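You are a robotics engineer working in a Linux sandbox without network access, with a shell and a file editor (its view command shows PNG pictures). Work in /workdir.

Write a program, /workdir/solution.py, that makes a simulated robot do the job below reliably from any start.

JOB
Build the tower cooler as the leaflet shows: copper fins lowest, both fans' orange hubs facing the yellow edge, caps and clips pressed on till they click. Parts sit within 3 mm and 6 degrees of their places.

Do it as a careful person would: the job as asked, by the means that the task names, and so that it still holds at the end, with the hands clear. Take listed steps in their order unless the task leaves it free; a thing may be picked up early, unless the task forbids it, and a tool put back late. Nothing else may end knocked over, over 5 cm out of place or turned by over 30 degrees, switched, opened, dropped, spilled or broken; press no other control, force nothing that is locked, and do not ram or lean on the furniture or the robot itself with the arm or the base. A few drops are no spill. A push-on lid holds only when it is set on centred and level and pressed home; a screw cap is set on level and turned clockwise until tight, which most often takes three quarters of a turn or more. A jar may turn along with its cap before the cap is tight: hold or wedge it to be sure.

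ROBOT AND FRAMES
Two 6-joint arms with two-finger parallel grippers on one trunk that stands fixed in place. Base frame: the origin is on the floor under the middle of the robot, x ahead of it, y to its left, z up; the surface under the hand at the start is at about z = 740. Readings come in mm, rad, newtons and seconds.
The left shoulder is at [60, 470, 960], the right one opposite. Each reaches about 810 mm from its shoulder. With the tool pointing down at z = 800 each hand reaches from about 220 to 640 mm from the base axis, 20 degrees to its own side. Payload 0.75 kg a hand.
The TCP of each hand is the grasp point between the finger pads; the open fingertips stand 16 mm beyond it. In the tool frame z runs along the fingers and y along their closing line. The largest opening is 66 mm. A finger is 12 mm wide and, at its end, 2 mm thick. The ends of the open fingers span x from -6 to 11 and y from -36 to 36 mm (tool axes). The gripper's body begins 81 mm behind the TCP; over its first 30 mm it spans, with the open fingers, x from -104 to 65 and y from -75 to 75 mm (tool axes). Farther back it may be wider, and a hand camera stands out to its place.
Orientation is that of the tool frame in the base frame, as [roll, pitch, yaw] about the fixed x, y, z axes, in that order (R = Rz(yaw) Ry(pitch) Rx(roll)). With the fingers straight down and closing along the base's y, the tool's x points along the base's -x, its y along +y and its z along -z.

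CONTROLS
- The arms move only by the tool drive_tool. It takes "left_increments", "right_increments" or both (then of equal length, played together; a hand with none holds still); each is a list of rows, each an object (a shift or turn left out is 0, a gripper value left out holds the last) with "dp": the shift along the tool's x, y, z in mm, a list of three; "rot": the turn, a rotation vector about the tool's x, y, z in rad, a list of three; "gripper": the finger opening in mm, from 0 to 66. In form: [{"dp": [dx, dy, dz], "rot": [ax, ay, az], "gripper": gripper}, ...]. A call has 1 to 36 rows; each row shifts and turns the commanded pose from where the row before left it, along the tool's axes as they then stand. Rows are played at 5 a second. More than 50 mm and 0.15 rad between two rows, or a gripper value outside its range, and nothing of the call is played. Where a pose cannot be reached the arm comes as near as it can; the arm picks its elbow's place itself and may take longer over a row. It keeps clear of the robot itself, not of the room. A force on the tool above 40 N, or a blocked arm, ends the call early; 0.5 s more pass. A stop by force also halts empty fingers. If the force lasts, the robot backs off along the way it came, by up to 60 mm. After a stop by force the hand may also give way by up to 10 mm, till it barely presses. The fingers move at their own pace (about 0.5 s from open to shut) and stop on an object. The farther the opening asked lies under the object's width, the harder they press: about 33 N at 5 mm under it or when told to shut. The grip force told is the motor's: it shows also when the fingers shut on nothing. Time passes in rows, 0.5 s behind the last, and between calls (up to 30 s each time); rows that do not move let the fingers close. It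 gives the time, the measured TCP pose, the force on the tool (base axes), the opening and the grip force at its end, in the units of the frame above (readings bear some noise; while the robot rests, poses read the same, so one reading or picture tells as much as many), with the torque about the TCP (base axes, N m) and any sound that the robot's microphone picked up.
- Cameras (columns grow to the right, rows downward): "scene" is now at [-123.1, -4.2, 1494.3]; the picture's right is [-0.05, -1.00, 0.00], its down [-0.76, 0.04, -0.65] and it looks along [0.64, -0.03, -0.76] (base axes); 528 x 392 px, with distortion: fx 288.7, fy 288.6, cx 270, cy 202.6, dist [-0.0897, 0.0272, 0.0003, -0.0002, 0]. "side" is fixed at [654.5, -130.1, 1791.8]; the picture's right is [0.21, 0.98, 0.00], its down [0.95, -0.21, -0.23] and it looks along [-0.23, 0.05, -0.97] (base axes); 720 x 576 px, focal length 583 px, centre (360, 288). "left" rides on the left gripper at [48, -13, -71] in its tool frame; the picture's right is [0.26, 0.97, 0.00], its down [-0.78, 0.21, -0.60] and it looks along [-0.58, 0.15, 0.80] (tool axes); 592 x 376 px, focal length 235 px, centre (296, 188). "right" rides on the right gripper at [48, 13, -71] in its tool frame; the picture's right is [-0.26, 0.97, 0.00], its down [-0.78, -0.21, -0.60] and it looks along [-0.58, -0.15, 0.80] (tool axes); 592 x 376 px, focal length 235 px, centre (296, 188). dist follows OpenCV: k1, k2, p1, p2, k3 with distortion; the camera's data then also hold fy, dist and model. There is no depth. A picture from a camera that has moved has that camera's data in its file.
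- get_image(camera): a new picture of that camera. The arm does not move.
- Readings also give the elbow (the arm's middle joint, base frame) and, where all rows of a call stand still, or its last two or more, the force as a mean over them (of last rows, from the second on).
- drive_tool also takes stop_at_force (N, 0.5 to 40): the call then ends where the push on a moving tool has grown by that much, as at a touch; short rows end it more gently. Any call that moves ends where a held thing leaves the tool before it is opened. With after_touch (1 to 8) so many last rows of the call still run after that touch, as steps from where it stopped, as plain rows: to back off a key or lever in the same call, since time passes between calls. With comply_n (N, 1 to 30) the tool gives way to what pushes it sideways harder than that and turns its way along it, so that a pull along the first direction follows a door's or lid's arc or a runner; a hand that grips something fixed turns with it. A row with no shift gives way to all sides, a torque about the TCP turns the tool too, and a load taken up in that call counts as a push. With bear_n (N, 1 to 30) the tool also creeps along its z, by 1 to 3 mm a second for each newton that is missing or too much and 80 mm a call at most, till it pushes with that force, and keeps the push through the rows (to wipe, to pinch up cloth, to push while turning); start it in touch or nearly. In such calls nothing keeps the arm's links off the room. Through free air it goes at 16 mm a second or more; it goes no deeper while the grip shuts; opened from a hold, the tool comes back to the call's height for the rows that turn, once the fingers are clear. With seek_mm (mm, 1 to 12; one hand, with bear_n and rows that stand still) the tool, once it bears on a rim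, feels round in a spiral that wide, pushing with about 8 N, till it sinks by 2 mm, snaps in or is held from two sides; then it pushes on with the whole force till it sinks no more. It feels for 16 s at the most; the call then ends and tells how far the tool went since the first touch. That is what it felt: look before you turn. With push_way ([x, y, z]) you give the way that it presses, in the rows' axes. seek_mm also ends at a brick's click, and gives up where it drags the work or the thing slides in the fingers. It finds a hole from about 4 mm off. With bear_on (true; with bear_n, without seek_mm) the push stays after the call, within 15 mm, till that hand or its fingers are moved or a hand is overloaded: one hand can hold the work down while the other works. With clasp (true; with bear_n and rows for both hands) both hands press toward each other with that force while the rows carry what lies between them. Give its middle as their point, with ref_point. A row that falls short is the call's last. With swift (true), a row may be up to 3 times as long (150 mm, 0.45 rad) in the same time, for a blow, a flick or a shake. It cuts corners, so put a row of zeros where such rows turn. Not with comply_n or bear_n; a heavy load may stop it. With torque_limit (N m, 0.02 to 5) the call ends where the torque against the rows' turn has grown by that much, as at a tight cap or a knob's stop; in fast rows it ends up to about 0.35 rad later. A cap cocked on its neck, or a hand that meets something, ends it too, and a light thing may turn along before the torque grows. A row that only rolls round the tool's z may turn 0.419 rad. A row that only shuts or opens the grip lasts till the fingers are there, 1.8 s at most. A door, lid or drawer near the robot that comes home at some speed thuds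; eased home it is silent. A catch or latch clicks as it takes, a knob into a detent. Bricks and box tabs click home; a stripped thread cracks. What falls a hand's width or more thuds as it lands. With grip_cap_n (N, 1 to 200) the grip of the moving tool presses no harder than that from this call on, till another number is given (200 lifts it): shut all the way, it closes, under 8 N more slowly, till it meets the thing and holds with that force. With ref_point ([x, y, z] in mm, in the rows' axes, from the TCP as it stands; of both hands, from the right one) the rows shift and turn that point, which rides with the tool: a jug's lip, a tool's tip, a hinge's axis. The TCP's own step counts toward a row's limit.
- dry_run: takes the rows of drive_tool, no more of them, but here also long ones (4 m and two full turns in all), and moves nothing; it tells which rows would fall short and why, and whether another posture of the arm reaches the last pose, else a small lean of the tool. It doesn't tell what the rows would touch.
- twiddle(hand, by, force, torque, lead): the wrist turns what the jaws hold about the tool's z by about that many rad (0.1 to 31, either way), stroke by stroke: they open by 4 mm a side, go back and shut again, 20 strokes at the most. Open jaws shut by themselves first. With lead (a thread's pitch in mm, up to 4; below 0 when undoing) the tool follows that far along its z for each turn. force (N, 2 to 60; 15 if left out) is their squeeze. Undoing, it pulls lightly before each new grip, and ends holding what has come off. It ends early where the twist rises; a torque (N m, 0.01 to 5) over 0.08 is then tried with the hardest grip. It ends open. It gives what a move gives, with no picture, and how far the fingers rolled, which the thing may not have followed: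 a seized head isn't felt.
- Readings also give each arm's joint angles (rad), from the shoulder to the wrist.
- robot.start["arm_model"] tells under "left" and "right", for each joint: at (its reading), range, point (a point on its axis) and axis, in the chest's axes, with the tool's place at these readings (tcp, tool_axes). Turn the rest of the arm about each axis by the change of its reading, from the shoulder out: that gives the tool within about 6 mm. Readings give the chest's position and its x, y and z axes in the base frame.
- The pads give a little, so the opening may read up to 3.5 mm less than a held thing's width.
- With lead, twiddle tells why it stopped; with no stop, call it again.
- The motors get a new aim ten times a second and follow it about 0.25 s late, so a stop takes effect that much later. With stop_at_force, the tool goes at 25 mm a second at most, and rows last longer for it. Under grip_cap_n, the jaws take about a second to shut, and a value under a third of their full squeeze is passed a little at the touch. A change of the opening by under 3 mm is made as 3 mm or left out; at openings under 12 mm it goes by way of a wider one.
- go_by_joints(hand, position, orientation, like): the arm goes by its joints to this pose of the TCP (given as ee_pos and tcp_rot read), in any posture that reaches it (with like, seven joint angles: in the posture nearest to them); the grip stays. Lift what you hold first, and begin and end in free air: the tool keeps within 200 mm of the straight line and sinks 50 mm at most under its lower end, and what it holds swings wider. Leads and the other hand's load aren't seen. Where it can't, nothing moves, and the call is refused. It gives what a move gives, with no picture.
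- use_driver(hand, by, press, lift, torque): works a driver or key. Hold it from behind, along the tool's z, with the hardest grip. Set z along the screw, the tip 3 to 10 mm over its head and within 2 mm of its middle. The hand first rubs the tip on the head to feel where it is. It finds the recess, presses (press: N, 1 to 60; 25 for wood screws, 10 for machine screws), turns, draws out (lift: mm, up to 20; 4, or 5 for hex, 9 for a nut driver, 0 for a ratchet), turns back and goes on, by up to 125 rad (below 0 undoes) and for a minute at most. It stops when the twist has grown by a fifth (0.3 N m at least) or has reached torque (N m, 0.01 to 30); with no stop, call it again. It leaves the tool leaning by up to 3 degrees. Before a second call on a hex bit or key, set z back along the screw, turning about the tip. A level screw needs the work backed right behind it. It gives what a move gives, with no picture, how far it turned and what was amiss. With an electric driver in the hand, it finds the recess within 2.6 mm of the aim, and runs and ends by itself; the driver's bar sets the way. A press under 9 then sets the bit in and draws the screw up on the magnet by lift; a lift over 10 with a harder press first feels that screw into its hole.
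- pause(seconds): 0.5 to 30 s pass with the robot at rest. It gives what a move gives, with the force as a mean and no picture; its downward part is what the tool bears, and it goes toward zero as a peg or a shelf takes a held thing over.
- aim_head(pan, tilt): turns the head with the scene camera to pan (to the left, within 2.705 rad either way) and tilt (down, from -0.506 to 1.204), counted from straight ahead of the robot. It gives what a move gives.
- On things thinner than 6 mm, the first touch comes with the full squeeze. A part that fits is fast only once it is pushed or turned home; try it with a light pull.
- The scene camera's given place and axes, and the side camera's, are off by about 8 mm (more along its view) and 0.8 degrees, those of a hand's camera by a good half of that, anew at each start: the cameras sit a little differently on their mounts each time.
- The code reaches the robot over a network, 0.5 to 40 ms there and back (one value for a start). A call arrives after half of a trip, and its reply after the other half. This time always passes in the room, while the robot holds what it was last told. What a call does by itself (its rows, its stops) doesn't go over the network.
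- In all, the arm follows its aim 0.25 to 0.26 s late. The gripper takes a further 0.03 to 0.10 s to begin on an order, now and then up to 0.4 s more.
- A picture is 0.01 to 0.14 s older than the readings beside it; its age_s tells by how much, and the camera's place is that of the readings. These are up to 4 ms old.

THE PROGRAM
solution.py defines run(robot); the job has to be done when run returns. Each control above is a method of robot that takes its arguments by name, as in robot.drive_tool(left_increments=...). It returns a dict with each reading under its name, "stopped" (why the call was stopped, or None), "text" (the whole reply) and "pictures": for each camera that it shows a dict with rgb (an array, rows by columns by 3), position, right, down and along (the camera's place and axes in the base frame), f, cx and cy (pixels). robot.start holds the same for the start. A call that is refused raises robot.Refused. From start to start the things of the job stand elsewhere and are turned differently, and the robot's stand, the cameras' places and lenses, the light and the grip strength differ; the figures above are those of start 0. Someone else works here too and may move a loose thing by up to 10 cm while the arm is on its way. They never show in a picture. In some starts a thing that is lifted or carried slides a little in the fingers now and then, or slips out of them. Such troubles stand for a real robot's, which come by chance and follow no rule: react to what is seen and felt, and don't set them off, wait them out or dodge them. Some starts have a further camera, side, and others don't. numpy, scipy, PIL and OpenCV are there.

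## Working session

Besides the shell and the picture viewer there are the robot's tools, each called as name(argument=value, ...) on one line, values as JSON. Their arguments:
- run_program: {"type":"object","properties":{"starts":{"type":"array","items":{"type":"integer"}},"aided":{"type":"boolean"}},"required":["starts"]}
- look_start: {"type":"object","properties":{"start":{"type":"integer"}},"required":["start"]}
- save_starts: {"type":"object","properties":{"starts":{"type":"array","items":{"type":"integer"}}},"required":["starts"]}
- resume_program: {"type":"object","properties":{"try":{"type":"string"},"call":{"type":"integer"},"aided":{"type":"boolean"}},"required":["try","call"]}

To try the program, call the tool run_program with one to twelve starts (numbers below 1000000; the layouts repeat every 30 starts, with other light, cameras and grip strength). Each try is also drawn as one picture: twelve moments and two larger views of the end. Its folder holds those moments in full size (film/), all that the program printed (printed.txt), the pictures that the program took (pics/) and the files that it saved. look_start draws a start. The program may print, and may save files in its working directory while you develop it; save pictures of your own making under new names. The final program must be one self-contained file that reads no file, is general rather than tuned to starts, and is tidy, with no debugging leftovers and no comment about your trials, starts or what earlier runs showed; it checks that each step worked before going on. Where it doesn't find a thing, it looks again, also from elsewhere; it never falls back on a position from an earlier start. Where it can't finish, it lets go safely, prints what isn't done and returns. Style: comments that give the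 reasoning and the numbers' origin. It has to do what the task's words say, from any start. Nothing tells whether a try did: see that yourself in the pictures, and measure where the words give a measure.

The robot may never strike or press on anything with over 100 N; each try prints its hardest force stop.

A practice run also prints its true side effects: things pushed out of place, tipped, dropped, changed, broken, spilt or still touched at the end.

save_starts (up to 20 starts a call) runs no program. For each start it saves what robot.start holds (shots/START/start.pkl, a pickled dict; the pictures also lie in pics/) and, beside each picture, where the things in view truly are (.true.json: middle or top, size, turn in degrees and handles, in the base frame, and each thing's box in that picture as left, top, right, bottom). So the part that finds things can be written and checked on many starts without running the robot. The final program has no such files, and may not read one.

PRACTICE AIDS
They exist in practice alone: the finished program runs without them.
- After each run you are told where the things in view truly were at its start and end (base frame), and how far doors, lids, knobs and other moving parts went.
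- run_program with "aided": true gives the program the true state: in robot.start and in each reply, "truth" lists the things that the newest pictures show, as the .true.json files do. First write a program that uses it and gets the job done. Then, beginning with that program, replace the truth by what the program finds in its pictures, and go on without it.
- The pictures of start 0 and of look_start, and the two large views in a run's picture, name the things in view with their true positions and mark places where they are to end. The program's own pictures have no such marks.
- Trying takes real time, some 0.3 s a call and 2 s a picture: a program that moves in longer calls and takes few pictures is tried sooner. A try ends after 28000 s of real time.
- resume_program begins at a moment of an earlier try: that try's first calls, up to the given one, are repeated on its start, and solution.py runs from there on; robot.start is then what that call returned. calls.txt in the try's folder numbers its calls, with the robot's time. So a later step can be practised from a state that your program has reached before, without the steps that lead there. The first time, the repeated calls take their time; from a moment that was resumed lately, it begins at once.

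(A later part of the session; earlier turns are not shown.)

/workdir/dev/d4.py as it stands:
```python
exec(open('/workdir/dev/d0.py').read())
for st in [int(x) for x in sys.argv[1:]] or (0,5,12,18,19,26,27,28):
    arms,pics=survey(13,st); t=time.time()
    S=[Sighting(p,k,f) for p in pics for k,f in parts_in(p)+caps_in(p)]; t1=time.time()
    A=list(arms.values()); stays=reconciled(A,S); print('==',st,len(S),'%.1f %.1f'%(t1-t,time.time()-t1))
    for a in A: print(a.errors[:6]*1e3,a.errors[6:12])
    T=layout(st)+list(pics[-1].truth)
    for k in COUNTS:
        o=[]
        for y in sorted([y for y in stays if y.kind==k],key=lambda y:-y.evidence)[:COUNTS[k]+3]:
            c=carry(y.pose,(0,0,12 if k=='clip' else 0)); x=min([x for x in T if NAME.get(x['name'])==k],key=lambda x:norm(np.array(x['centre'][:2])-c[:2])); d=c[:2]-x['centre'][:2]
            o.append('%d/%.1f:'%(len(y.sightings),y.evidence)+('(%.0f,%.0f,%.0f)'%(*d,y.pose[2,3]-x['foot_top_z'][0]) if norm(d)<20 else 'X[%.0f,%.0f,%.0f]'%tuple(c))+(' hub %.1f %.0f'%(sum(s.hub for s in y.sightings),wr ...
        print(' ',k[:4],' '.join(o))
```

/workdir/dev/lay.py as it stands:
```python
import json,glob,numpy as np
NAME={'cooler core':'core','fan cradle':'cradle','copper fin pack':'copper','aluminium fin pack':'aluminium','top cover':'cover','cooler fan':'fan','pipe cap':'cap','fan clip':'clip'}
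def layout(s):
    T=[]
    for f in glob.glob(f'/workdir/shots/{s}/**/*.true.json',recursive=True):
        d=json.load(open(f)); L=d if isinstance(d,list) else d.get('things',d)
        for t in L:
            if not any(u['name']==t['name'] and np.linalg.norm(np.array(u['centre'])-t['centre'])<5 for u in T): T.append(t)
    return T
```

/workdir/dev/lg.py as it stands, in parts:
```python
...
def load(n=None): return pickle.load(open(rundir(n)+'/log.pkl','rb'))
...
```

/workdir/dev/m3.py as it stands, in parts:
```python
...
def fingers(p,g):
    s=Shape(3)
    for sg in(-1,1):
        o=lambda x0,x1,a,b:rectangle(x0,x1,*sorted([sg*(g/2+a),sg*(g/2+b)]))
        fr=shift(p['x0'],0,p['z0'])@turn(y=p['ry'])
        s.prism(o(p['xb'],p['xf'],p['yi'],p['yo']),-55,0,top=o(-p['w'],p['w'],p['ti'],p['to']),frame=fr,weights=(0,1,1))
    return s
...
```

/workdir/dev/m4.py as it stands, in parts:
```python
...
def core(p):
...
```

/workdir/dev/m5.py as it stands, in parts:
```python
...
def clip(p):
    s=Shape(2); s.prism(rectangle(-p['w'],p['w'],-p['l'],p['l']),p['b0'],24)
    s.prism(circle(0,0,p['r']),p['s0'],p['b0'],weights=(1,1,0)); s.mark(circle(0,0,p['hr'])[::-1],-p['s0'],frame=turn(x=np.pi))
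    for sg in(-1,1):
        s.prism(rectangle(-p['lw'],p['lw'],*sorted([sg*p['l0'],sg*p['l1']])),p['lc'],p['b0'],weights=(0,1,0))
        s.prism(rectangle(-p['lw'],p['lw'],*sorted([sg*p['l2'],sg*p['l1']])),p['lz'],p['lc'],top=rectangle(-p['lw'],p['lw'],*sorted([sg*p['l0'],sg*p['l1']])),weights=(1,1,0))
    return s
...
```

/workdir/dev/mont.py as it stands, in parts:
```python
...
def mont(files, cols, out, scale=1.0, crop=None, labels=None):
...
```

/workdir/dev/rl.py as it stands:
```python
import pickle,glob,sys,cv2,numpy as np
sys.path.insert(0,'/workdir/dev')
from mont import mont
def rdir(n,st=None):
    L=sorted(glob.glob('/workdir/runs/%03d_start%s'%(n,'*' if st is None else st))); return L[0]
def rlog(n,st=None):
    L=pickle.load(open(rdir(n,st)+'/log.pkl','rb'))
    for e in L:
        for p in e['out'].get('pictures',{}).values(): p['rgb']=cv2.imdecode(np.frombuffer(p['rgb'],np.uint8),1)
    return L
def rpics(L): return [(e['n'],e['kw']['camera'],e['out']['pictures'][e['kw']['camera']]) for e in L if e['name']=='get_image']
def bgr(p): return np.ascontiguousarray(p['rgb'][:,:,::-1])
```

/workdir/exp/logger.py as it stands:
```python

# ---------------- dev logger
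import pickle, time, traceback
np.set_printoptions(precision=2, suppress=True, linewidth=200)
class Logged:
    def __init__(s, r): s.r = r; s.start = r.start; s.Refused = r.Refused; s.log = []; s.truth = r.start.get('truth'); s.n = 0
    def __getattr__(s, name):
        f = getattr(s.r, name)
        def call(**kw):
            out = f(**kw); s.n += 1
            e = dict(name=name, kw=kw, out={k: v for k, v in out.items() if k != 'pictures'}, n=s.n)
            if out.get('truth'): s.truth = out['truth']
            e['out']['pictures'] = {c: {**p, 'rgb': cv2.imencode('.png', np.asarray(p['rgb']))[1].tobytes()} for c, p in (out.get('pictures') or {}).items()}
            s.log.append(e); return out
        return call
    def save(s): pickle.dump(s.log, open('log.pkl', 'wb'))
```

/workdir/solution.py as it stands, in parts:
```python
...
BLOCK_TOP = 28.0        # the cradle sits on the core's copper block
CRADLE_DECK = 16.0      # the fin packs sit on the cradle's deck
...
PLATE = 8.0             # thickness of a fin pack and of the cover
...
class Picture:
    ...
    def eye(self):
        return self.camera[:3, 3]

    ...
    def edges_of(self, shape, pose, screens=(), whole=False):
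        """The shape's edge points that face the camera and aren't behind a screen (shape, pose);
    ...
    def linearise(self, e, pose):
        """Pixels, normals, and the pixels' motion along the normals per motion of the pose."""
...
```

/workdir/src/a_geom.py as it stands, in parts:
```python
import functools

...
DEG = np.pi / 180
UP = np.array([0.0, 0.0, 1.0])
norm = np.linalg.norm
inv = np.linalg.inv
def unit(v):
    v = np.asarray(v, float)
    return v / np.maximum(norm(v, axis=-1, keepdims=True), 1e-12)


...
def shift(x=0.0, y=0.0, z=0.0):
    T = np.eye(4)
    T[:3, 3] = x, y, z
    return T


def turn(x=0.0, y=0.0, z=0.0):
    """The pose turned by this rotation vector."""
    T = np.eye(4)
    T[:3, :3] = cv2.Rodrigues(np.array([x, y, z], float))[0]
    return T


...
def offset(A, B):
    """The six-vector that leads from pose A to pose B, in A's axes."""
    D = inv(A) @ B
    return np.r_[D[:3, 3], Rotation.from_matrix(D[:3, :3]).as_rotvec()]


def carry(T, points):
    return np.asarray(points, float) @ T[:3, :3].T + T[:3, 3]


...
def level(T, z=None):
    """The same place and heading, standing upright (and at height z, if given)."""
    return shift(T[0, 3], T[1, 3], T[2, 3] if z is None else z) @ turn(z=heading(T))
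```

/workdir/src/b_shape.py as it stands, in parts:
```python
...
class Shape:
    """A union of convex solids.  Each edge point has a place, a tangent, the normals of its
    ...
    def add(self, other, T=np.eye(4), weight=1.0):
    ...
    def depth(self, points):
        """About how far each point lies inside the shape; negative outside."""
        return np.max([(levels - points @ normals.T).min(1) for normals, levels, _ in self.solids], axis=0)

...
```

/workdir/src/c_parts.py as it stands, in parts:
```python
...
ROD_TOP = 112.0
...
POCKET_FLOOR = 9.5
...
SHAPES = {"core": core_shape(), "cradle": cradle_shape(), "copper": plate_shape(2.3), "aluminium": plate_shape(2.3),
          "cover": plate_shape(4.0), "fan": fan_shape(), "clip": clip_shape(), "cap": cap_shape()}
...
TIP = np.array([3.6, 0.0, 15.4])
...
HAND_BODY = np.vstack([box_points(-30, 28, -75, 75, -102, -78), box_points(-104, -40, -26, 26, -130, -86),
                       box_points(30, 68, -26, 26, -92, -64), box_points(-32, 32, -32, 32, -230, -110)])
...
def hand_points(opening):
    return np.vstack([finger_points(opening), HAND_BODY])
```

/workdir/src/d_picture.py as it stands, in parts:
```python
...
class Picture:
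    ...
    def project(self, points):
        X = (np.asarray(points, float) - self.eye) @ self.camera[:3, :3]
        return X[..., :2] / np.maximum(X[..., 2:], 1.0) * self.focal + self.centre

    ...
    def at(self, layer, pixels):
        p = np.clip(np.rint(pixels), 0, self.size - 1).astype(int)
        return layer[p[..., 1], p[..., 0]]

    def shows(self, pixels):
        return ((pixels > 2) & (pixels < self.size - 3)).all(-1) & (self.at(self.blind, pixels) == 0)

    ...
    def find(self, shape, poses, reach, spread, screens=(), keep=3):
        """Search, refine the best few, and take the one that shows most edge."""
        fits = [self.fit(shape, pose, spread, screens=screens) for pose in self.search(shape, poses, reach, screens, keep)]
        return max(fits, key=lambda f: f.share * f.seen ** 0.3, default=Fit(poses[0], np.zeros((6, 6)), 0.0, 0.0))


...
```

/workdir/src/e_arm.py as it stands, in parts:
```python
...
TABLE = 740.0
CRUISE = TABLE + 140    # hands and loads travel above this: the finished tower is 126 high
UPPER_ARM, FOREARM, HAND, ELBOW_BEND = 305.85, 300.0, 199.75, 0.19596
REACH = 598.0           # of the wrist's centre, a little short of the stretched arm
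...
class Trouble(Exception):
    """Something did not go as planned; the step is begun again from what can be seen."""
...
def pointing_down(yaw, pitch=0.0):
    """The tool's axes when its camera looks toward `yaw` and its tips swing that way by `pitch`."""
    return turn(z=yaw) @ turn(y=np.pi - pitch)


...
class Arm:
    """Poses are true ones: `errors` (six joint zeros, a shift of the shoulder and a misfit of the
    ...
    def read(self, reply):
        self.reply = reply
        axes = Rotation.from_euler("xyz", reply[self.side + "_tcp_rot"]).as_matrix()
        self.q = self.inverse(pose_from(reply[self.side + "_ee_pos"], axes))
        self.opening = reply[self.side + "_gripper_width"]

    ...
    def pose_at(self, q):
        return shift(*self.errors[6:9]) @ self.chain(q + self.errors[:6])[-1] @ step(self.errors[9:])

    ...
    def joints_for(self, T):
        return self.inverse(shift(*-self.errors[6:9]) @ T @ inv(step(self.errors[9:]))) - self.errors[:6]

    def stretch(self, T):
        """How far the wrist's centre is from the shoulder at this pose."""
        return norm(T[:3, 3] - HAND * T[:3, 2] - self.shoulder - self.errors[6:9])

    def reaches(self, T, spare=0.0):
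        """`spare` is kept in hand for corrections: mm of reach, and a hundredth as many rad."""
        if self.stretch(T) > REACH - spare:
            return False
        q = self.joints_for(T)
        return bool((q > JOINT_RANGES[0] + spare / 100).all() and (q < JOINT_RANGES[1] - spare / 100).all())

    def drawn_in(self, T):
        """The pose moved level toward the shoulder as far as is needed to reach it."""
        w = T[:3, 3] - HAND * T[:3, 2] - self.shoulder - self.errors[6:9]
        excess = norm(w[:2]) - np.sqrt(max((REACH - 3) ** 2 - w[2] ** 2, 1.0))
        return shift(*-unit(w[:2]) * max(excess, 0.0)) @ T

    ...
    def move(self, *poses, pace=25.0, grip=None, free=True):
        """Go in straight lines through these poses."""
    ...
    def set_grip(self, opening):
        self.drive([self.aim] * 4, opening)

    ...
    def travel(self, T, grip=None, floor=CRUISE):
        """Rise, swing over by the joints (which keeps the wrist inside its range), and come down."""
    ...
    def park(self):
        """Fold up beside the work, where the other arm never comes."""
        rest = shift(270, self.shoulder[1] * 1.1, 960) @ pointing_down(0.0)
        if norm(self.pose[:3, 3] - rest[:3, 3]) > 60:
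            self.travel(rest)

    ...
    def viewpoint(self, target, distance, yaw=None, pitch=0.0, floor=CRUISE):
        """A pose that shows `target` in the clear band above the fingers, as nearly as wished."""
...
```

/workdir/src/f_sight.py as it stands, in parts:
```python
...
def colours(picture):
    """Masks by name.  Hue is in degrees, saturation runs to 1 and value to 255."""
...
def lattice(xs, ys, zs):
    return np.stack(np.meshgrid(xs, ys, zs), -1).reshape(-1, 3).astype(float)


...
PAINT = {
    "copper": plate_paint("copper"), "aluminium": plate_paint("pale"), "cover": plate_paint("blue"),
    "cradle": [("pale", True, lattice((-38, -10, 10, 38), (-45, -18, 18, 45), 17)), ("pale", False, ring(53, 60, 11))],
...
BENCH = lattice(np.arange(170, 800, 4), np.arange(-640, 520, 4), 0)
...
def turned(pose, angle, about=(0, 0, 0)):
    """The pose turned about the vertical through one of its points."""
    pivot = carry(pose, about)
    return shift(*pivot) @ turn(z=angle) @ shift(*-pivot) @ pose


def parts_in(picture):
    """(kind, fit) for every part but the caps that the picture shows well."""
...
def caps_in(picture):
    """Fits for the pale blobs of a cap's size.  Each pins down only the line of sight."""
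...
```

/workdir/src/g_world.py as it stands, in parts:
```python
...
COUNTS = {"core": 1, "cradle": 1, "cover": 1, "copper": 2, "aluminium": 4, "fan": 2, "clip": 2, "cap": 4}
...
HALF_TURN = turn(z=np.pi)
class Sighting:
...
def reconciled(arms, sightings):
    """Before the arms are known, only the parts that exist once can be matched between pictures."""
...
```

```bash
cd /workdir
cat > src/h_bench.py <<'EOF'
# Views that cover the bench: (x, y, the way the camera looks).  The second set looks from other
# sides, for what the first one missed.
VIEWS = [{"right": [(300, -110, 0.2), (420, -110, 0.2), (540, -110, 0.2), (670, -110, 0.2), (670, -380, 0.2), (540, -380, 0.2),
                    (420, -380, 0.2), (300, -380, 0.2), (400, -270, 1.7), (450, -80, 1.7), (520, -380, -1.2)],
          "left": [(300, 170, -0.2), (420, 170, -0.2), (540, 170, -0.2), (620, 60, -0.2), (400, 20, -1.8), (430, 250, 1.0)]},
         {"right": [(x, y, yaw) for y, yaw in ((-480, -1.0), (-330, 1.2), (-180, -0.6), (-30, 1.2)) for x in (290, 430, 570, 690)],
          "left": [(x, y, yaw) for y, yaw in ((300, -1.2), (120, 0.6)) for x in (300, 450, 600)]}]
CELL = BENCH[1, 0] - BENCH[0, 0]
GRID = len(set(BENCH[:, 1])), len(set(BENCH[:, 0]))


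def cells(points):
    """Row and column of the bench's grid under each point."""
    index = np.clip(np.rint((points[..., 1::-1] - BENCH[0, 1::-1]) / CELL), 0, np.subtract(GRID, 1)).astype(int)
    return index[..., 0], index[..., 1]


def corners_of(kind, pose):
    return carry(pose, np.vstack([corners for _, _, corners in SHAPES[kind].solids]))


def footprint(kind, pose, margin=0.0):
    """The grid cells under a part."""
    mask = np.zeros(GRID, np.uint8)
    cv2.fillConvexPoly(mask, cv2.convexHull(np.array(cells(corners_of(kind, pose))[::-1], np.int32).T.copy()), 1)
    return cv2.dilate(mask, cv2.getStructuringElement(cv2.MORPH_ELLIPSE, (2 * round(margin / CELL) + 1,) * 2)) > 0


def middle(part):
    corners = corners_of(part.kind, part.pose)
    return (corners.min(0) + corners.max(0)) / 2


class Bench:
    """The parts that are still loose, the tower, and where the mat is bare."""

    def __init__(self, robot):
        self.robot = robot
        self.arms = [Arm(robot, "left"), Arm(robot, "right")]
        self.loose = []
        self.core = None
        self.built = []                 # (kind, pose on the core) of what has been put on
        self.tower = SHAPES["core"]
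        self.mat = np.zeros(GRID, bool)

    def other(self, arm):
        return self.arms[arm is self.arms[0]]

    def shape_of(self, part):
        return self.tower if part is self.core else SHAPES[part.kind]

    def standing(self, but=None):
        return [part for part in self.loose + [self.core] if part not in (None, but)]

    def add_to_tower(self, kind, seat):
        self.built.append((kind, seat))
        self.tower = Shape().add(self.tower).add(SHAPES[kind], seat, 0.3)      # parts have play on the rods

    def note_mat(self, picture):
        pixels = picture.project(BENCH + TABLE * UP)
        bare = cv2.erode(colours(picture)["mat"].astype(np.uint8), np.ones((2, 2), np.uint8))
        self.mat |= (picture.shows(pixels) & (picture.at(bare, pixels) > 0)).reshape(GRID)

    def look(self, arm):
        picture = arm.look()
        self.note_mat(picture)
        return picture

    def view(self, arm, target, distance, yaw=None):
        """A picture of a place, or None if the arm cannot get one."""
        pose = arm.viewpoint(np.asarray(target, float), distance, yaw)
        if pose is not None:
            self.other(arm).park()
            arm.travel(pose, grip=0)
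            return arm.look()

    def nearest_arm(self, place):
        return min(self.arms, key=lambda arm: norm(place - arm.shoulder))

    # ---- finding everything
    def missing(self, kind):
        return COUNTS[kind] - sum(k == kind for k, _ in self.built) - sum(arm.load is not None and arm.load.kind == kind for arm in self.arms)

    def believed(self, stays):
        """The best attested stays of each kind.  Larger parts go first, and what would stand
        inside one of them is some detail of it."""
        chosen = []
        for kind in COUNTS:
            taken = np.zeros(GRID, bool)
            for part in chosen:
                if part.kind != "cover" or kind == "fan":
                    taken |= footprint(part.kind, part.pose, 20 if kind == "fan" and part.kind in ("copper", "aluminium") else 0)
            candidates = [s for s in stays if s.kind == kind and (kind == "clip" or not taken[cells(middle(s))])]
            chosen += sorted(candidates, key=lambda s: -s.evidence)[:self.missing(kind)]
        return chosen

    def survey(self):
        """Look over the whole bench, and again closely at whatever stays doubtful."""
        pictures, sightings = [], []

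        def take(arm, target, distance, yaw):
            picture = self.view(arm, target, distance, yaw)
            if picture:
                pictures.append(picture)
                sightings.extend(Sighting(picture, kind, fit) for kind, fit in parts_in(picture) + caps_in(picture))

        def doubtful(part):
            return part.evidence < 0.6 or (part.kind == "fan" and abs(sum(s.hub for s in part.sightings)) < 0.3)

        for views in VIEWS:
            for arm in self.arms[::-1]:
                for x, y, yaw in views[arm.side]:
                    take(arm, (x, y, TABLE), 370, yaw)
            parts = self.believed(reconciled(self.arms, sightings))
            for k in range(3):
                for part in filter(doubtful, parts):
                    place = middle(part)
                    for side in (-1, 1):
                        take(self.nearest_arm(place), place + side * 50 * part.pose[:3, 1], 260, side * (0.4 + 0.5 * k))
                parts = self.believed(reconciled(self.arms, sightings))
            if len(parts) == sum(map(self.missing, COUNTS)) and not any(map(doubtful, parts)):
                break
        for picture in pictures:
            picture.camera = picture.arm.pose_at(picture.q) @ picture.arm.mount
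            self.note_mat(picture)
        for part in parts:
            if sum(s.hub for s in part.sightings) < 0:
                part.pose = part.pose @ HALF_TURN
        self.core = next((part for part in parts if part.kind == "core"), self.core)
        self.loose = [part for part in parts if part.kind != "core"]

    # ---- finding one part exactly
    def measure(self, picture, part, reach, turns=(0,), screens=()):
        """Update a part's pose from a picture, if it is there."""
        screens = list(screens) + [(self.shape_of(p), p.pose) for p in self.standing(part) if norm(p.pose[:3, 3] - part.pose[:3, 3]) < 160]
        if part.kind == "clip":
            start, spread = part.pose, (3, 10, 10, 0.1, 0.1, 0.1)
        elif part.kind == "cap":
            start, spread = level(part.pose), (10, 10, 3, 0.01, 0.01, 0.01)
        else:
            start, spread = level(part.pose), (10, 10, 1.5, 0.004, 0.004, 0.1)
        fit = picture.find(self.shape_of(part), [turned(start, a * DEG) for a in turns], reach, spread, screens)
        print("   measure", part.kind, round(fit.share, 2), round(fit.seen), offset(part.pose, fit.pose) * (1, 1, 1, 57, 57, 57))
        if fit.share < (0.45 if part.kind == "cap" else 0.55):
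            return False
        part.pose = fit.pose
        return True
EOF
cat > src/i_plan.py <<'EOF'
# ======================================================================================
# Planning: which hand takes a part, and how.  An upright tool is best.  Swinging the tips
# outward (pitch) gains up to 150 mm of reach; a grip askew turns the part as the fingers shut.
# ======================================================================================
WIDEST = 66.0
TIP_HALF_WIDTH = 5.0


class Hold:
    """A place to pinch a part: a frame with the fingertips at its origin, the closing line along
    y and the hand along z.  Only a `true` hold is good enough for putting the part on."""

    def __init__(self, frame, width, cost=0.0, skews=(0,), true=False, spare=14.0):
        self.frame, self.width, self.cost, self.skews, self.true, self.spare = frame, width, cost, skews, true, spare


def holds(part):
    askew = (0, 12, -12, 24, -24, 34, -34)
    if part.kind == "core":     # two diagonal pipes, which have the weight right under them
        return [Hold(shift(z=ROD_TOP - 14) @ turn(z=a * np.arctan2(17, 12)), 47.5) for a in (-1, 1)]
    if part.kind == "fan":
        return [Hold(shift(x, 0, 70), 25, abs(x), askew + (46, -46), x == 0, 20) for x in (0, 15, -15, 28, -28)]
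    if part.kind == "cap":
        return [Hold(shift(z=4) @ turn(z=a * DEG), 12, 0, true=True) for a in range(0, 180, 15)]
    if part.kind == "clip":     # lying on its side: the bar beside the socket, the bar with the socket, or the socket
        lying = turn(y=-90 * DEG)
        across = lying @ turn(z=90 * DEG)
        return ([Hold(shift(3, y, 20) @ across, 8, 5, askew + (46, -46), True) for y in (-29, 29)]
                + [Hold(shift(3, 0, 12) @ across, 24, 0, askew[:3]), Hold(shift(3, 0, 6) @ lying, 12, 25, askew[:5])])
    floor = POCKET_FLOOR if part.kind == "cradle" else 0.0
    found = [Hold(shift(x, 0, floor + 2), 44.1, abs(x), askew, abs(x) < 20) for x in (0, 12, -12, 27, -27)]
    if part.kind == "cradle":   # or one of its walls
        found += [Hold(shift(0, y, floor + 3), 3, 45, askew + (46, -46)) for y in (-49.5, 49.5)]
        found += [Hold(shift(x, y, floor + 3) @ turn(z=90 * DEG), 3.6, 55, askew[:3]) for x in (-42.3, 42.3) for y in (-35, 35)]
    return found


class Grip:
    """A hold with a turn of the hand.  `tool` is the hand's pose in the part's frame as the
    fingers shut, and `held` the part's pose in the tool frame afterwards."""

    def __init__(self, hold, flip, pitch, skew):
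        self.hold, self.pitch, self.skew = hold, pitch, skew
        frame = hold.frame @ shift(z=TIP_HALF_WIDTH * abs(np.sin(pitch)))
        self.tool = frame @ pointing_down(flip + skew, pitch) @ shift(*-TIP)
        self.held = inv(frame @ pointing_down(flip, pitch) @ shift(*-TIP))
        self.opening = min(WIDEST, hold.width / np.cos(skew) + 2 * TIP_HALF_WIDTH * abs(np.tan(skew)) + hold.spare)


def grips(part, most_pitch, true):
    """(cost, grip), cheapest first."""
    options = [(hold.cost + abs(pitch) * (1 + (pitch < 0) / 4) + 1.5 * abs(skew), hold, flip, pitch, skew)
               for hold in holds(part) if hold.true or not true
               for skew in (hold.skews[:3] if true else hold.skews) for flip in (0, np.pi)
               for pitch in (0, 8, 15, 22, 29, 35, 40, 45, 50, 55, -10, -20, -30, -40) if abs(pitch) <= most_pitch]
    options.sort(key=lambda option: option[0])
    return ((cost, Grip(hold, flip, pitch * DEG, skew * DEG)) for cost, hold, flip, pitch, skew in options)


def posture_cost(arm, T):
    """A stretched arm or a wrist near its stops leaves little room for corrections."""
    q = arm.joints_for(T)
    return max(0.0, arm.stretch(T) - REACH + 25) / 3 + 2 * abs(q[5]) + 10 * max(0.0, abs(q[5]) - 2.3) + 3 * abs(q[3])


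def can_work(arm, T, rise):
    """Whether the hand gets to a pose and straight up from it."""
    return arm.reaches(T, 6) and arm.reaches(shift(z=rise) @ T, 4) and abs(arm.joints_for(T)[5] - arm.joints_for(shift(z=rise) @ T)[5]) < 1


class Planner(Bench):
    def in_the_way(self, T, opening, but=None, margin=2.0):
        """The parts that the hand would touch on coming down to pose T; None if it would touch the bench."""
        points = carry(T, hand_points(opening))
        if points[:, 2].min() < TABLE - 1.5 or carry(T, HAND_BODY)[:, 2].min() < TABLE + 9:
            return None
        touched = []
        for part in self.standing(but):
            near = points[(norm(points[:, :2] - part.pose[:2, 3], axis=1) < 95) & (points[:, 2] < CRUISE)]
            near = np.vstack([near + rise * UP for rise in (0, 5, 12)])
            if len(near) and self.shape_of(part).depth(carry(inv(part.pose), near)).max() > -margin:
                touched.append(part)
        return touched

    def lying_on(self, part):
        area, height = footprint(part.kind, part.pose, 4), middle(part)[2]
        return [p for p in self.loose if p is not part and p.kind in ("cap", "clip") and middle(p)[2] > height + 1
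                and (area & footprint(p.kind, p.pose)).any() and part.kind not in ("fan", "core")]

    def picks(self, arm, part, most_pitch=55, true=False, limit=14):
        """The arm's cheapest ways to take a part: (cost, grip, parts to clear away first)."""
        found, shape = [], self.shape_of(part)
        if norm(part.pose[:2, 3] - arm.shoulder[:2]) > REACH + HAND:
            return found
        for cost, grip in grips(part, most_pitch, true):
            T = part.pose @ grip.tool
            if not can_work(arm, T, 25) or shape.depth(carry(grip.tool, hand_points(grip.opening))).max() > -1.0:
                continue
            blockers = self.in_the_way(T, grip.opening, part)
            if blockers is not None and self.core not in blockers:
                found.append((cost + posture_cost(arm, T) + 80 * len(blockers), grip, blockers))
                if sum(not blockers for _, _, blockers in found) >= limit:
                    break
        return sorted(found, key=lambda pick: pick[0])

    def best_goal(self, arm, held, width, goals, rise, part=None, bound=np.inf):
        """Of the goals (cost, pose), cheapest first, the best for a part held this way: (cost, pose)."""
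        best = bound, None
        for cost, goal in goals:
            T = goal @ inv(held)
            if cost >= best[0]:
                break
            if can_work(arm, T, rise) and cost + posture_cost(arm, T) < best[0] and self.in_the_way(T, width + 6, part, 0.3) == []:
                best = cost + posture_cost(arm, T), goal
        return best

    def plan(self, part, goals, rise, most_pitch=55, true=False, arms=None):
        """The cheapest way to bring a part to one of the goals: (arm, grip, parts to clear away), or None."""
        best, way = np.inf, None
        for arm in arms or self.arms:
            for cost, grip, blockers in self.picks(arm, part, most_pitch, true, 40 if true else 14):
                more, goal = self.best_goal(arm, grip.held, grip.hold.width, goals, rise, part, best - cost)
                if goal is not None:
                    best, way = cost + more, (arm, grip, blockers)
        return way

    # ---- room on the mat
    def room(self, but=(), reserved=None):
        """For each cell, the distance to the nearest thing.  Cells under the parts in `but` count as
        bare if the mat shows on all sides of them."""
        bare = self.mat.copy()
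        for part in self.standing():
            if part in but and corners_of(part.kind, part.pose)[:, 2].min() < TABLE + 4:
                bare |= footprint(part.kind, part.pose, 14 if part.kind in ("fan", "core") else 8)
        bare = cv2.morphologyEx(bare.astype(np.uint8), cv2.MORPH_CLOSE, np.ones((2, 2), np.uint8), anchor=(0, 0)) > 0
        for part in self.standing():
            if part not in but:
                bare &= ~footprint(part.kind, part.pose, 12 if part.kind in ("fan", "core") else 0)
        if reserved is not None:
            bare &= ~reserved
        return CELL * cv2.distanceTransform(bare.astype(np.uint8), cv2.DIST_L2, 5)

    def spots(self, kind, rest, room, margin):
        """All (pose, room to spare) on the mat at which a part of this kind has `margin` around it."""
        low, high = (f(corners_of(kind, rest), axis=0) for f in (np.min, np.max))
        outline = lattice(*(np.linspace(a, b, int((b - a) / 12) + 2) for a, b in zip(low[:2], high[:2])), 0)
        places = lattice(np.arange(270, 620, 10), np.arange(-450, 300, 10), 0)
        found = []
        for yaw in np.arange(0, 360, 20) * DEG:
            spare = room[cells(places[:, None] + carry(turn(z=yaw), outline))].min(1)
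            found += [(shift(*place) @ turn(z=yaw) @ rest, s) for place, s in zip(places[spare >= margin], spare[spare >= margin])]
        return found


def beyond_reach(arm, pose):
    """How far a place is beyond an upright hand's easy reach, and how well the part's long way
    points at the shoulder (1 if exactly), which lets a pitched grip make up for it."""
    way = pose[:2, 3] - arm.shoulder[:2]
    return norm(way) - (REACH - 28), abs(unit(way) @ pose[:2, 0])
EOF
```

```text
(no output)
```

```bash
cd /workdir && sed -i 's/^import functools/import copy\nimport functools/' src/a_geom.py && cat > src/j_skills.py <<'EOF'
# ======================================================================================
# Handling: taking a part, setting it down, and threading it onto the tower.
# ======================================================================================
class Handler(Planner):
    def regard_load(self, arm, picture):
        """Measure how the part sits in the fingers.  They centre it along their closing line,
        but it may have slid or swung between them."""
        shape, tool = SHAPES[arm.load.kind], arm.pose
        to_tool = np.kron(np.eye(2), arm.grasp[:3, :3])
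        spread = to_tool.T @ np.diag(np.array([3, 0.5, 1.5, 0.012, 0.02, 0.02]) ** -2.0) @ to_tool
        fit = picture.fit(shape, tool @ arm.grasp, spread, (7, 4, 2.5, 1.5))
        print("   load", arm.load.kind, round(fit.share, 2), round(fit.seen), offset(arm.grasp, inv(tool) @ fit.pose) * (1, 1, 1, 57, 57, 57))
        arm.grasp = inv(tool) @ fit.pose
        return fit.share

    def pick(self, arm, part, grip):
        self.other(arm).park()
        arm.travel(arm.drawn_in(part.pose @ grip.tool @ shift(15, 0, -70)), grip=grip.opening)
        if not self.measure(self.look(arm), part, 14, (-8, 0, 8)):
            raise Trouble("the %s is not where it was" % part.kind)
        arm.move(shift(z=20) @ part.pose @ grip.tool)
        if not self.measure(self.look(arm), part, 5):
            raise Trouble("the %s is not where it was" % part.kind)
        T = part.pose @ grip.tool
        arm.move(shift(z=12) @ T, pace=10)
        arm.move(shift(z=4) @ T, pace=10)
        arm.move(T, pace=10, free=False)
        miss = offset(T, arm.pose)
        arm.set_grip(0)
        print("   pick", part.kind, arm.side, "pitch %.0f skew %.0f" % (grip.pitch / DEG, grip.skew / DEG), "miss", miss[:3], "width", arm.opening)
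        if not -4 < arm.opening - grip.hold.width < 2:
            arm.set_grip(grip.opening)
            arm.move(shift(z=30) @ T)
            raise Trouble("the fingers missed the %s" % part.kind)
        arm.load, arm.grasp, arm.hold = part, shift(-miss[0], 0, -miss[2]) @ grip.held, grip.hold
        if part is self.core:
            self.core = None
        else:
            self.loose.remove(part)
        arm.move(shift(z=25) @ arm.pose, pace=8)
        arm.picture = self.look(arm)
        self.regard_load(arm, arm.picture)

    def let_go(self, arm, spare=9):
        arm.set_grip(min(WIDEST, arm.hold.width + spare))
        arm.load = None

    def put(self, arm, goal):
        part, T = arm.load, goal @ inv(arm.grasp)
        arm.travel(shift(z=22) @ T)
        arm.move(shift(z=6) @ T, pace=10)
        arm.move(shift(z=-2) @ T, pace=5, free=False)
        part.pose = shift(*(arm.pose @ arm.grasp)[:2, 3] - goal[:2, 3]) @ goal
        print("   put miss", offset(T, arm.pose)[:3])
        self.let_go(arm, 12)
        if part.kind == "core":
            self.core = part
        else:
            self.loose.append(part)
        arm.move(shift(z=25) @ T, pace=12)

    def move_part(self, part, goals):
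        """Take a part to the best of these places on the mat."""
        way = self.plan(part, goals, 25)
        if way is None:
            raise Trouble("no way to move the %s" % part.kind)
        arm, grip, blockers = way
        self.pick(arm, part, grip)
        _, goal = self.best_goal(arm, arm.grasp, arm.hold.width, goals, 25)
        self.put(arm, goal)

    def vantage(self, arm, T, point):
        """The pose near T from which the camera, looking past the load, best fixes this point of the tower."""
        picture, best = copy.copy(arm.picture), (np.inf, T)
        lever = np.c_[np.eye(3), np.cross(np.eye(3), point)][:2]
        for aside in lattice((0, 25), (-75, -50, -25, 0, 25, 50, 75), (0, 30)):
            pose = shift(*aside[0] * unit(T[:3, 0] * (1, 1, 0)) + aside[1] * T[:3, 1] + aside[2] * UP) @ T
            if not arm.reaches(pose, 3):
                continue
            picture.camera = pose @ arm.mount
            e = picture.edges_of(self.tower, self.core.pose, [(SHAPES[arm.load.kind], pose @ arm.grasp)])
            if len(e) > 40:
                J = picture.linearise(e, self.core.pose)[2]
                variance = inv(J.T @ (J * e[:, 13:]) / 9 + np.diag(np.array([10, 10, 1.5, 0.004, 0.004, 0.1]) ** -2.0))
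                doubt = np.trace(lever @ variance @ lever.T) + (0.004 * norm(aside)) ** 2
                if doubt < best[0]:
                    best = doubt, pose
        print("   vantage", np.sqrt(best[0]), offset(T, best[1])[:3])
        return best[1]

    def aim(self, arm, seat, entry):
        """Look at the tower and at the load, then hover just over where the two first meet, `entry`
        above the seat.  Returns the hand's pose with the part seated."""
        def seated():
            return self.core.pose @ seat @ inv(arm.grasp)

        self.other(arm).park()
        arm.travel(self.vantage(arm, shift(z=entry + 18) @ seated(), seat[:3, 3] + entry * UP))
        picture = self.look(arm)
        self.regard_load(arm, picture)
        if not self.measure(picture, self.core, 10, (-4, 0, 4), [(SHAPES[arm.load.kind], arm.pose @ arm.grasp)]):
            raise Trouble("the core is not where it was")
        T = seated()
        arm.move(shift(z=entry + 16) @ T)
        # Coming down by ever smaller steps keeps the joints' friction on one side, so that each step can correct the last.
        for height in (11, 8, 6, 4.5, 3, 2):
            arm.move(shift(z=entry + height) @ T, pace=15)
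            miss = (arm.pose @ arm.grasp - T @ arm.grasp)[:3, 3]
            if height <= 6 and norm(miss[:2]) < 0.5:
                break
        print("   aim h", height, "miss", miss - entry * UP)
        return T

    def height_over(self, arm, T):
        return (arm.pose @ arm.grasp - T @ arm.grasp)[2, 3]

    def thread(self, arm, seat):
        """Slide a plate down the six rods."""
        entry = ROD_TOP - seat[2, 3]
        for attempt in range(4):
            T = self.aim(arm, seat, entry)
            arm.move(shift(z=max(entry - 14, -3)) @ T, pace=6, free=False)
            print("   thread", self.height_over(arm, T) - entry, offset(T, arm.pose) * (1, 1, 0, 57, 57, 57))
            if self.height_over(arm, T) < entry - 6:
                break
            arm.move(shift(z=entry + 18) @ T, pace=10)
        else:
            raise Trouble("the %s does not go onto the rods" % arm.load.kind)
        arm.move(shift(z=-3) @ T, pace=12, free=False)
        print("   seated", self.height_over(arm, T), offset(T, arm.pose) * (1, 1, 0, 57, 57, 57))
        kind = arm.load.kind
        self.let_go(arm)
        self.add_to_tower(kind, seat)
        arm.move(shift(z=entry + 18) @ T)
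EOF
cat > src/k_job.py <<'EOF'
# ======================================================================================
# The job.
# ======================================================================================
STACK = BLOCK_TOP + CRADLE_DECK
STEPS = ([("cradle", shift(z=BLOCK_TOP))]
         + [(kind, shift(z=STACK + PLATE * k)) for k, kind in enumerate(["copper"] * 2 + ["aluminium"] * 4 + ["cover"])])


class Builder(Handler):
    def site_cost(self, pose):
        """The right hand has to reach all of the tower upright, and the left one the fin packs' place."""
        (left, aligned), (right, _) = (beyond_reach(arm, pose) for arm in self.arms)
        pitch = max(left, 0) / (3.5 * max(aligned, 0.05))
        return 3 * max(right + 38, 0) + min(3 * pitch, 120) + 25 * (left > -10) + 0.5 * max(330 - pose[0, 3], 0)

    def site_core(self):
        """Bring the core to where both hands can build on it."""
        room = self.room(but=[self.core])
        goals = sorted(((self.site_cost(pose) + max(16 - spare, 0), pose) for pose, spare in self.spots("core", RESTS["core"][0], room, 6)), key=lambda goal: goal[0])
        print("site now %.0f best %.0f" % (self.site_cost(self.core.pose), goals[0][0]), goals[0][1][:3, 3], len(goals))
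        if self.site_cost(self.core.pose) > goals[0][0] + 25:
            self.move_part(self.core, goals[:400])

    def fit_part(self, kind, seat):
        seats = [seat, seat @ HALF_TURN]
        goals = [(0, self.core.pose @ s) for s in seats]
        rise = ROD_TOP - seat[2, 3] + 18
        for part in [p for p in self.loose if p.kind == kind]:
            way = self.plan(part, goals, rise, 22, True)
            if way:
                break
        else:
            raise Trouble("no direct way for " + kind)
        arm, grip, blockers = way
        self.pick(arm, part, grip)
        _, goal = self.best_goal(arm, arm.grasp, arm.hold.width, goals, rise)
        self.thread(arm, inv(self.core.pose) @ goal)
EOF
sed -i 's/self.grasp = None       # that part.s pose in the tool frame/&\n        self.hold = None        # how it is held\n        self.picture = None     # the first picture with it/' src/e_arm.py
cat > exp/e9.py <<'EOF'
NAME={'cooler core':'core','fan cradle':'cradle','copper fin pack':'copper','aluminium fin pack':'aluminium','top cover':'cover','cooler fan':'fan','pipe cap':'cap','fan clip':'clip'}
def run(robot):
    r=Logged(robot); t=time.process_time()
    try:
        b=Builder(r); b.survey(); print('survey',r.n,'%.0f s'%(time.process_time()-t),len(b.loose))
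        b.site_core()
        for kind,seat in STEPS[:4]:
            print(kind,r.n); b.fit_part(kind,seat)
        b.view(b.arms[1],b.core.pose[:3,3]+50*UP,200)
    except Exception: print(traceback.format_exc()[-500:])
    print('cpu %.0f'%(time.process_time()-t)); r.save()
EOF
cat > mk.sh <<'EOF'
#!/bin/bash
# mk.sh exp/eN.py  -> experiment build ; no arg -> production build
cd /workdir; if [ -n "$1" ]; then cat src/[a-z]_*.py exp/logger.py $1 > solution.py; else cat src/[a-z]_*.py > solution.py; fi; python -m py_compile solution.py
EOF
chmod +x mk.sh; ./mk.sh exp/e9.py
cat > dev/d5.py <<'EOF'
exec(open('/workdir/dev/d0.py').read())
def offline(n,st):
    arms,pics=survey(n,st); b=Builder.__new__(Builder); b.arms=list(arms.values()); b.loose=[]; b.core=None; b.built=[]; b.tower=SHAPES['core']; b.mat=np.zeros(GRID,bool)
    it=iter(pics); b.view=lambda *a,**k: next(it,None); b.survey(); return b
if __name__=='__main__':
  ims=[]
  for st in (0,5,12,18,19,26,27,28):
    b=offline(13,st); pickle.dump(([(a.errors,a.mount) for a in b.arms],[(p.kind,p.pose) for p in b.standing()],b.mat),open(f'/workdir/dev/b{st}.pkl','wb'))
    t=time.time(); room=b.room(but=[b.core])
    goals=sorted(((b.site_cost(pose)+max(16-spare,0),pose) for pose,spare in b.spots('core',RESTS['core'][0],room,6)),key=lambda g:g[0])
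    way=b.plan(b.core,goals[:400],25); print(st,len(b.loose),'now %.0f best %.0f'%(b.site_cost(b.core.pose),goals[0][0]),goals[0][1][:2,3],way and (way[0].side,way[1].pitch/DEG),'%.1f'%(time.time()-t))
    im=cv2.cvtColor((b.mat*80+np.minimum(room,40)*3).astype(np.uint8),cv2.COLOR_GRAY2BGR)
    for p in b.standing(): im[footprint(p.kind,p.pose),2]=255
    im[footprint('core',goals[0][1]),0]=255
    ims.append(im.transpose(1,0,2)[::-1,::-1].copy())
  mont(ims,3,'/workdir/v/d5.png',2)
EOF
python dev/d5.py
```

```text
0 16 now 99 best 8 [330. -20.] ('right', 0.0) 0.3
5 16 now 329 best 124 [270.  50.] ('left', 0.0) 0.3
12 16 now 511 best 357 [470.   0.] ('left', 14.999999999999998) 0.3
18 16 now 147 best 8 [330. -10.] ('left', 0.0) 0.3
19 16 now 145 best 5 [330. -20.] ('right', 0.0) 0.3
26 16 now 291 best 64 [370. -40.] ('right', 8.0) 0.3
27 16 now 609 best 393 [500. -30.] ('left', 29.000000000000004) 0.3
28 16 now 561 best 159 [280.  60.] ('left', 8.0) 0.3
```

View /workdir/v/d5.png

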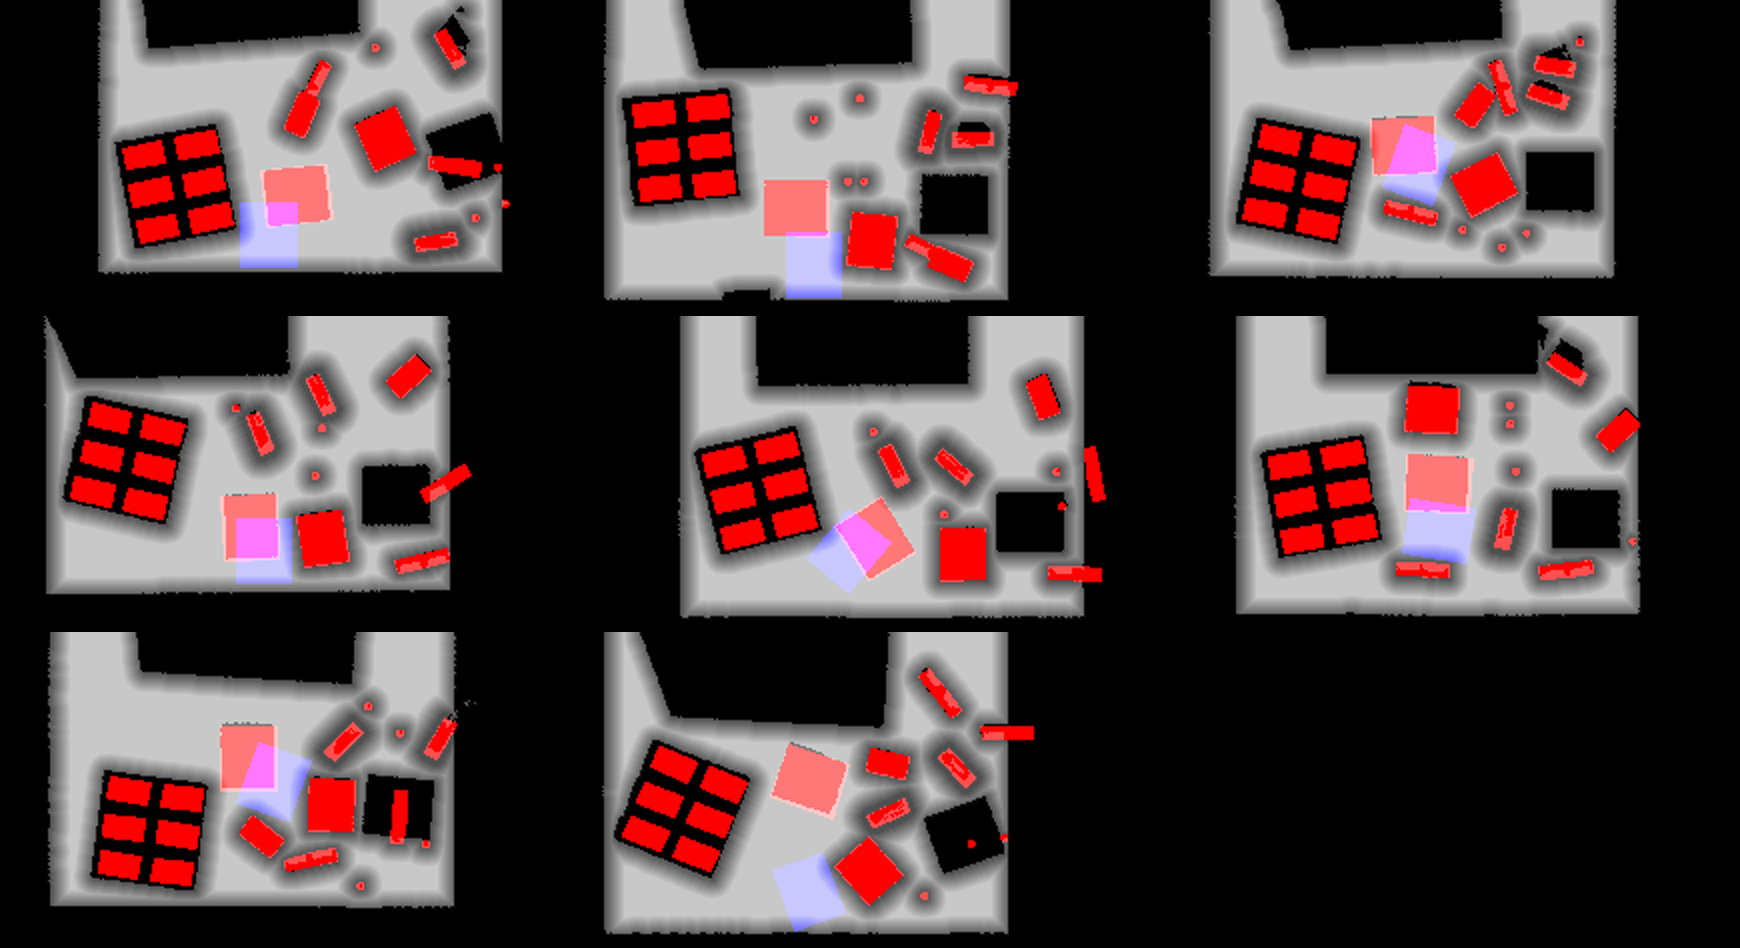

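run_program(starts=[18,26], aided=true)

```text
start 18: the program ran to its end; ended at 77 s after 51 calls; force stops 0; side effects: none; picture: runs/014_start18/film.png
truly, at the start (base frame, mm): cooler core middle [380.0, 10.0, 796.0], turned 2.0 degrees; fan cradle middle [357.0, -134.0, 751.0], turned 97.0 degrees; copper fin pack middle [502.0, 204.0, 759.0], turned -104.0 degrees; copper fin pack middle [601.0, 291.0, 759.0], turned -104.0 degrees; aluminium fin pack middle [455.0, 327.0, 759.0], turned -104.0 degrees; aluminium fin pack middle [575.0, 186.0, 759.0], turned -104.0 degrees; aluminium fin pack middle [429.0, 222.0, 759.0], turned -104.0 degrees; aluminium fin pack middle [528.0, 309.0, 759.0], turned -104.0 degrees; top cover middle [678.0, -308.0, 744.0], turned 131.0 degrees; cooler fan middle [642.0, -133.0, 780.0], turned -156.0 degrees; cooler fan middle [568.0, -10.0, 780.0], turned -160.0 degrees; pipe cap middle [667.0, -275.0, 754.0], turned 30.0 degrees; pipe cap middle [576.0, -134.0, 746.0], turned -103.0 degrees; pipe cap middle [482.0, -120.0, 746.0], turned -153.0 degrees; pipe cap middle [618.0, 38.0, 746.0], turned -175.0 degrees; fan clip middle [464.0, -379.0, 750.0], turned -59.0 degrees
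truly, at the end (base frame, mm): cooler core middle [372.0, 22.0, 796.0], turned 0.0 degrees; fan cradle middle [357.0, -134.0, 751.0], turned 97.0 degrees; copper fin pack middle [502.0, 204.0, 759.0], turned -104.0 degrees; copper fin pack middle [601.0, 291.0, 759.0], turned -104.0 degrees; aluminium fin pack middle [455.0, 327.0, 759.0], turned -104.0 degrees; aluminium fin pack middle [575.0, 186.0, 759.0], turned -104.0 degrees; aluminium fin pack middle [429.0, 222.0, 759.0], turned -104.0 degrees; aluminium fin pack middle [528.0, 309.0, 759.0], turned -104.0 degrees; top cover middle [678.0, -308.0, 744.0], turned 131.0 degrees; cooler fan middle [642.0, -133.0, 780.0], turned -156.0 degrees; cooler fan middle [568.0, -10.0, 780.0], turned -160.0 degrees; pipe cap middle [667.0, -275.0, 754.0], turned 30.0 degrees; pipe cap middle [576.0, -134.0, 746.0], turned -103.0 degrees; pipe cap middle [482.0, -120.0, 746.0], turned -153.0 degrees; pipe cap middle [618.0, 38.0, 746.0], turned -175.0 degrees; fan clip middle [464.0, -379.0, 750.0], turned -59.0 degrees
survey 40 11 s 16
site now 141 best 4 [330. -10. 740.] 2704
   measure core 0.78 775 [ 0.11 -0.16 -0.15  0.11  0.28  0.1 ]
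   measure core 0.75 736 [ 0.17 -0.26 -0.61 -0.08 -0.02  0.06]
   pick core left pitch 0 skew 0 miss [-0.96  0.01 -0.58] width 47.2
   load core 0.75 667 [ 2.34 -3.56 -7.32 -1.81 -1.09 -0.34]
p)
    ~~~~~~~~~~~^^^^^^^^^^^^^^^^^^^^^^^^^^^^^^^^^^^^^^^^^^^^^^^^^^^^^^^^^^^^^^^^
  File "solution.py", line 619, in follow
    self.drive(aims + [aims[-1]] * (len(aims) > 2), grip)
    ~~~~~~~~~~^^^^^^^^^^^^^^^^^^^^^^^^^^^^^^^^^^^^^^^^^^^
  File "solution.py", line 610, in drive
    raise Trouble("%s arm stopped: %s" % (self.side, self.reply["stopped"]))
<run_path>.Trouble: left arm stopped: stopped in row 5 (left hand): the held thing left the tool; the commanded pose is now the measured one

cpu 11

start 26: the program ran to its end; ended at 80 s after 52 calls; force stops 0; side effects: cool core is still touched; picture: runs/014_start26/film.png
truly, at the start (base frame, mm): cooler core middle [462.0, -34.0, 796.0], turned -93.0 degrees; fan cradle middle [610.0, -23.0, 751.0], turned -3.0 degrees; copper fin pack middle [445.0, 144.0, 759.0], turned -80.0 degrees; copper fin pack middle [500.0, 263.0, 759.0], turned -80.0 degrees; aluminium fin pack middle [352.0, 237.0, 759.0], turned -80.0 degrees; aluminium fin pack middle [519.0, 157.0, 759.0], turned -80.0 degrees; aluminium fin pack middle [371.0, 131.0, 759.0], turned -80.0 degrees; aluminium fin pack middle [426.0, 250.0, 759.0], turned -80.0 degrees; top cover middle [568.0, -398.0, 744.0], turned 132.0 degrees; cooler fan middle [370.0, -172.0, 780.0], turned -12.0 degrees; cooler fan middle [692.0, -295.0, 780.0], turned -123.0 degrees; pipe cap middle [582.0, -180.0, 746.0], turned 66.0 degrees; pipe cap middle [488.0, -190.0, 746.0], turned 174.0 degrees; pipe cap middle [346.0, -426.0, 746.0], turned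 -6.0 degrees; pipe cap middle [620.0, -178.0, 746.0], turned -5.0 degrees; fan clip middle [288.0, -5.0, 746.0], turned 178.0 degrees
truly, at the end (base frame, mm): cooler core middle [433.0, -68.0, 796.0], turned -105.0 degrees; fan cradle middle [610.0, -23.0, 751.0], turned -3.0 degrees; copper fin pack middle [445.0, 144.0, 759.0], turned -80.0 degrees; copper fin pack middle [500.0, 263.0, 759.0], turned -80.0 degrees; aluminium fin pack middle [352.0, 237.0, 759.0], turned -80.0 degrees; aluminium fin pack middle [519.0, 157.0, 759.0], turned -80.0 degrees; aluminium fin pack middle [371.0, 131.0, 759.0], turned -80.0 degrees; aluminium fin pack middle [426.0, 250.0, 759.0], turned -80.0 degrees; top cover middle [568.0, -398.0, 744.0], turned 132.0 degrees; cooler fan middle [370.0, -172.0, 780.0], turned -12.0 degrees; cooler fan middle [692.0, -295.0, 780.0], turned -123.0 degrees; pipe cap middle [582.0, -180.0, 746.0], turned 66.0 degrees; pipe cap middle [488.0, -190.0, 746.0], turned 174.0 degrees; pipe cap middle [346.0, -426.0, 746.0], turned -6.0 degrees; pipe cap middle [620.0, -178.0, 746.0], turned -5.0 degrees; fan clip middle [288.0, -5.0, 746.0], turned 178.0 degrees
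survey 40 11 s 16
site now 293 best 64 [370. -40. 740.] 1938
   measure core 0.77 736 [-4.34  3.64 -1.57 -0.31  0.25  0.28]
   measure core 0.69 628 [-0.25  1.3  -0.34 -0.18 -0.22 -0.02]
   pick core right pitch 8 skew 0 miss [ 0.27 -2.29  1.01] width 47.2
   load core 0.35 549 [-0.49  0.09  1.64  0.15  1.32  0.62]
0), grip)
    ~~~~~~~~~~~^^^^^^^^^^^^^^^^^^^^^^^^^^^^^^^^^^^^^^^^^^^^^^^^^^^^^^^^^^^^^^^^
  File "solution.py", line 619, in follow
    self.drive(aims + [aims[-1]] * (len(aims) > 2), grip)
    ~~~~~~~~~~^^^^^^^^^^^^^^^^^^^^^^^^^^^^^^^^^^^^^^^^^^^
  File "solution.py", line 610, in drive
    raise Trouble("%s arm stopped: %s" % (self.side, self.reply["stopped"]))
<run_path>.Trouble: right arm stopped: stopped in row 6 (right hand): the arm was blocked; the commanded pose is now the measured one

cpu 12
```

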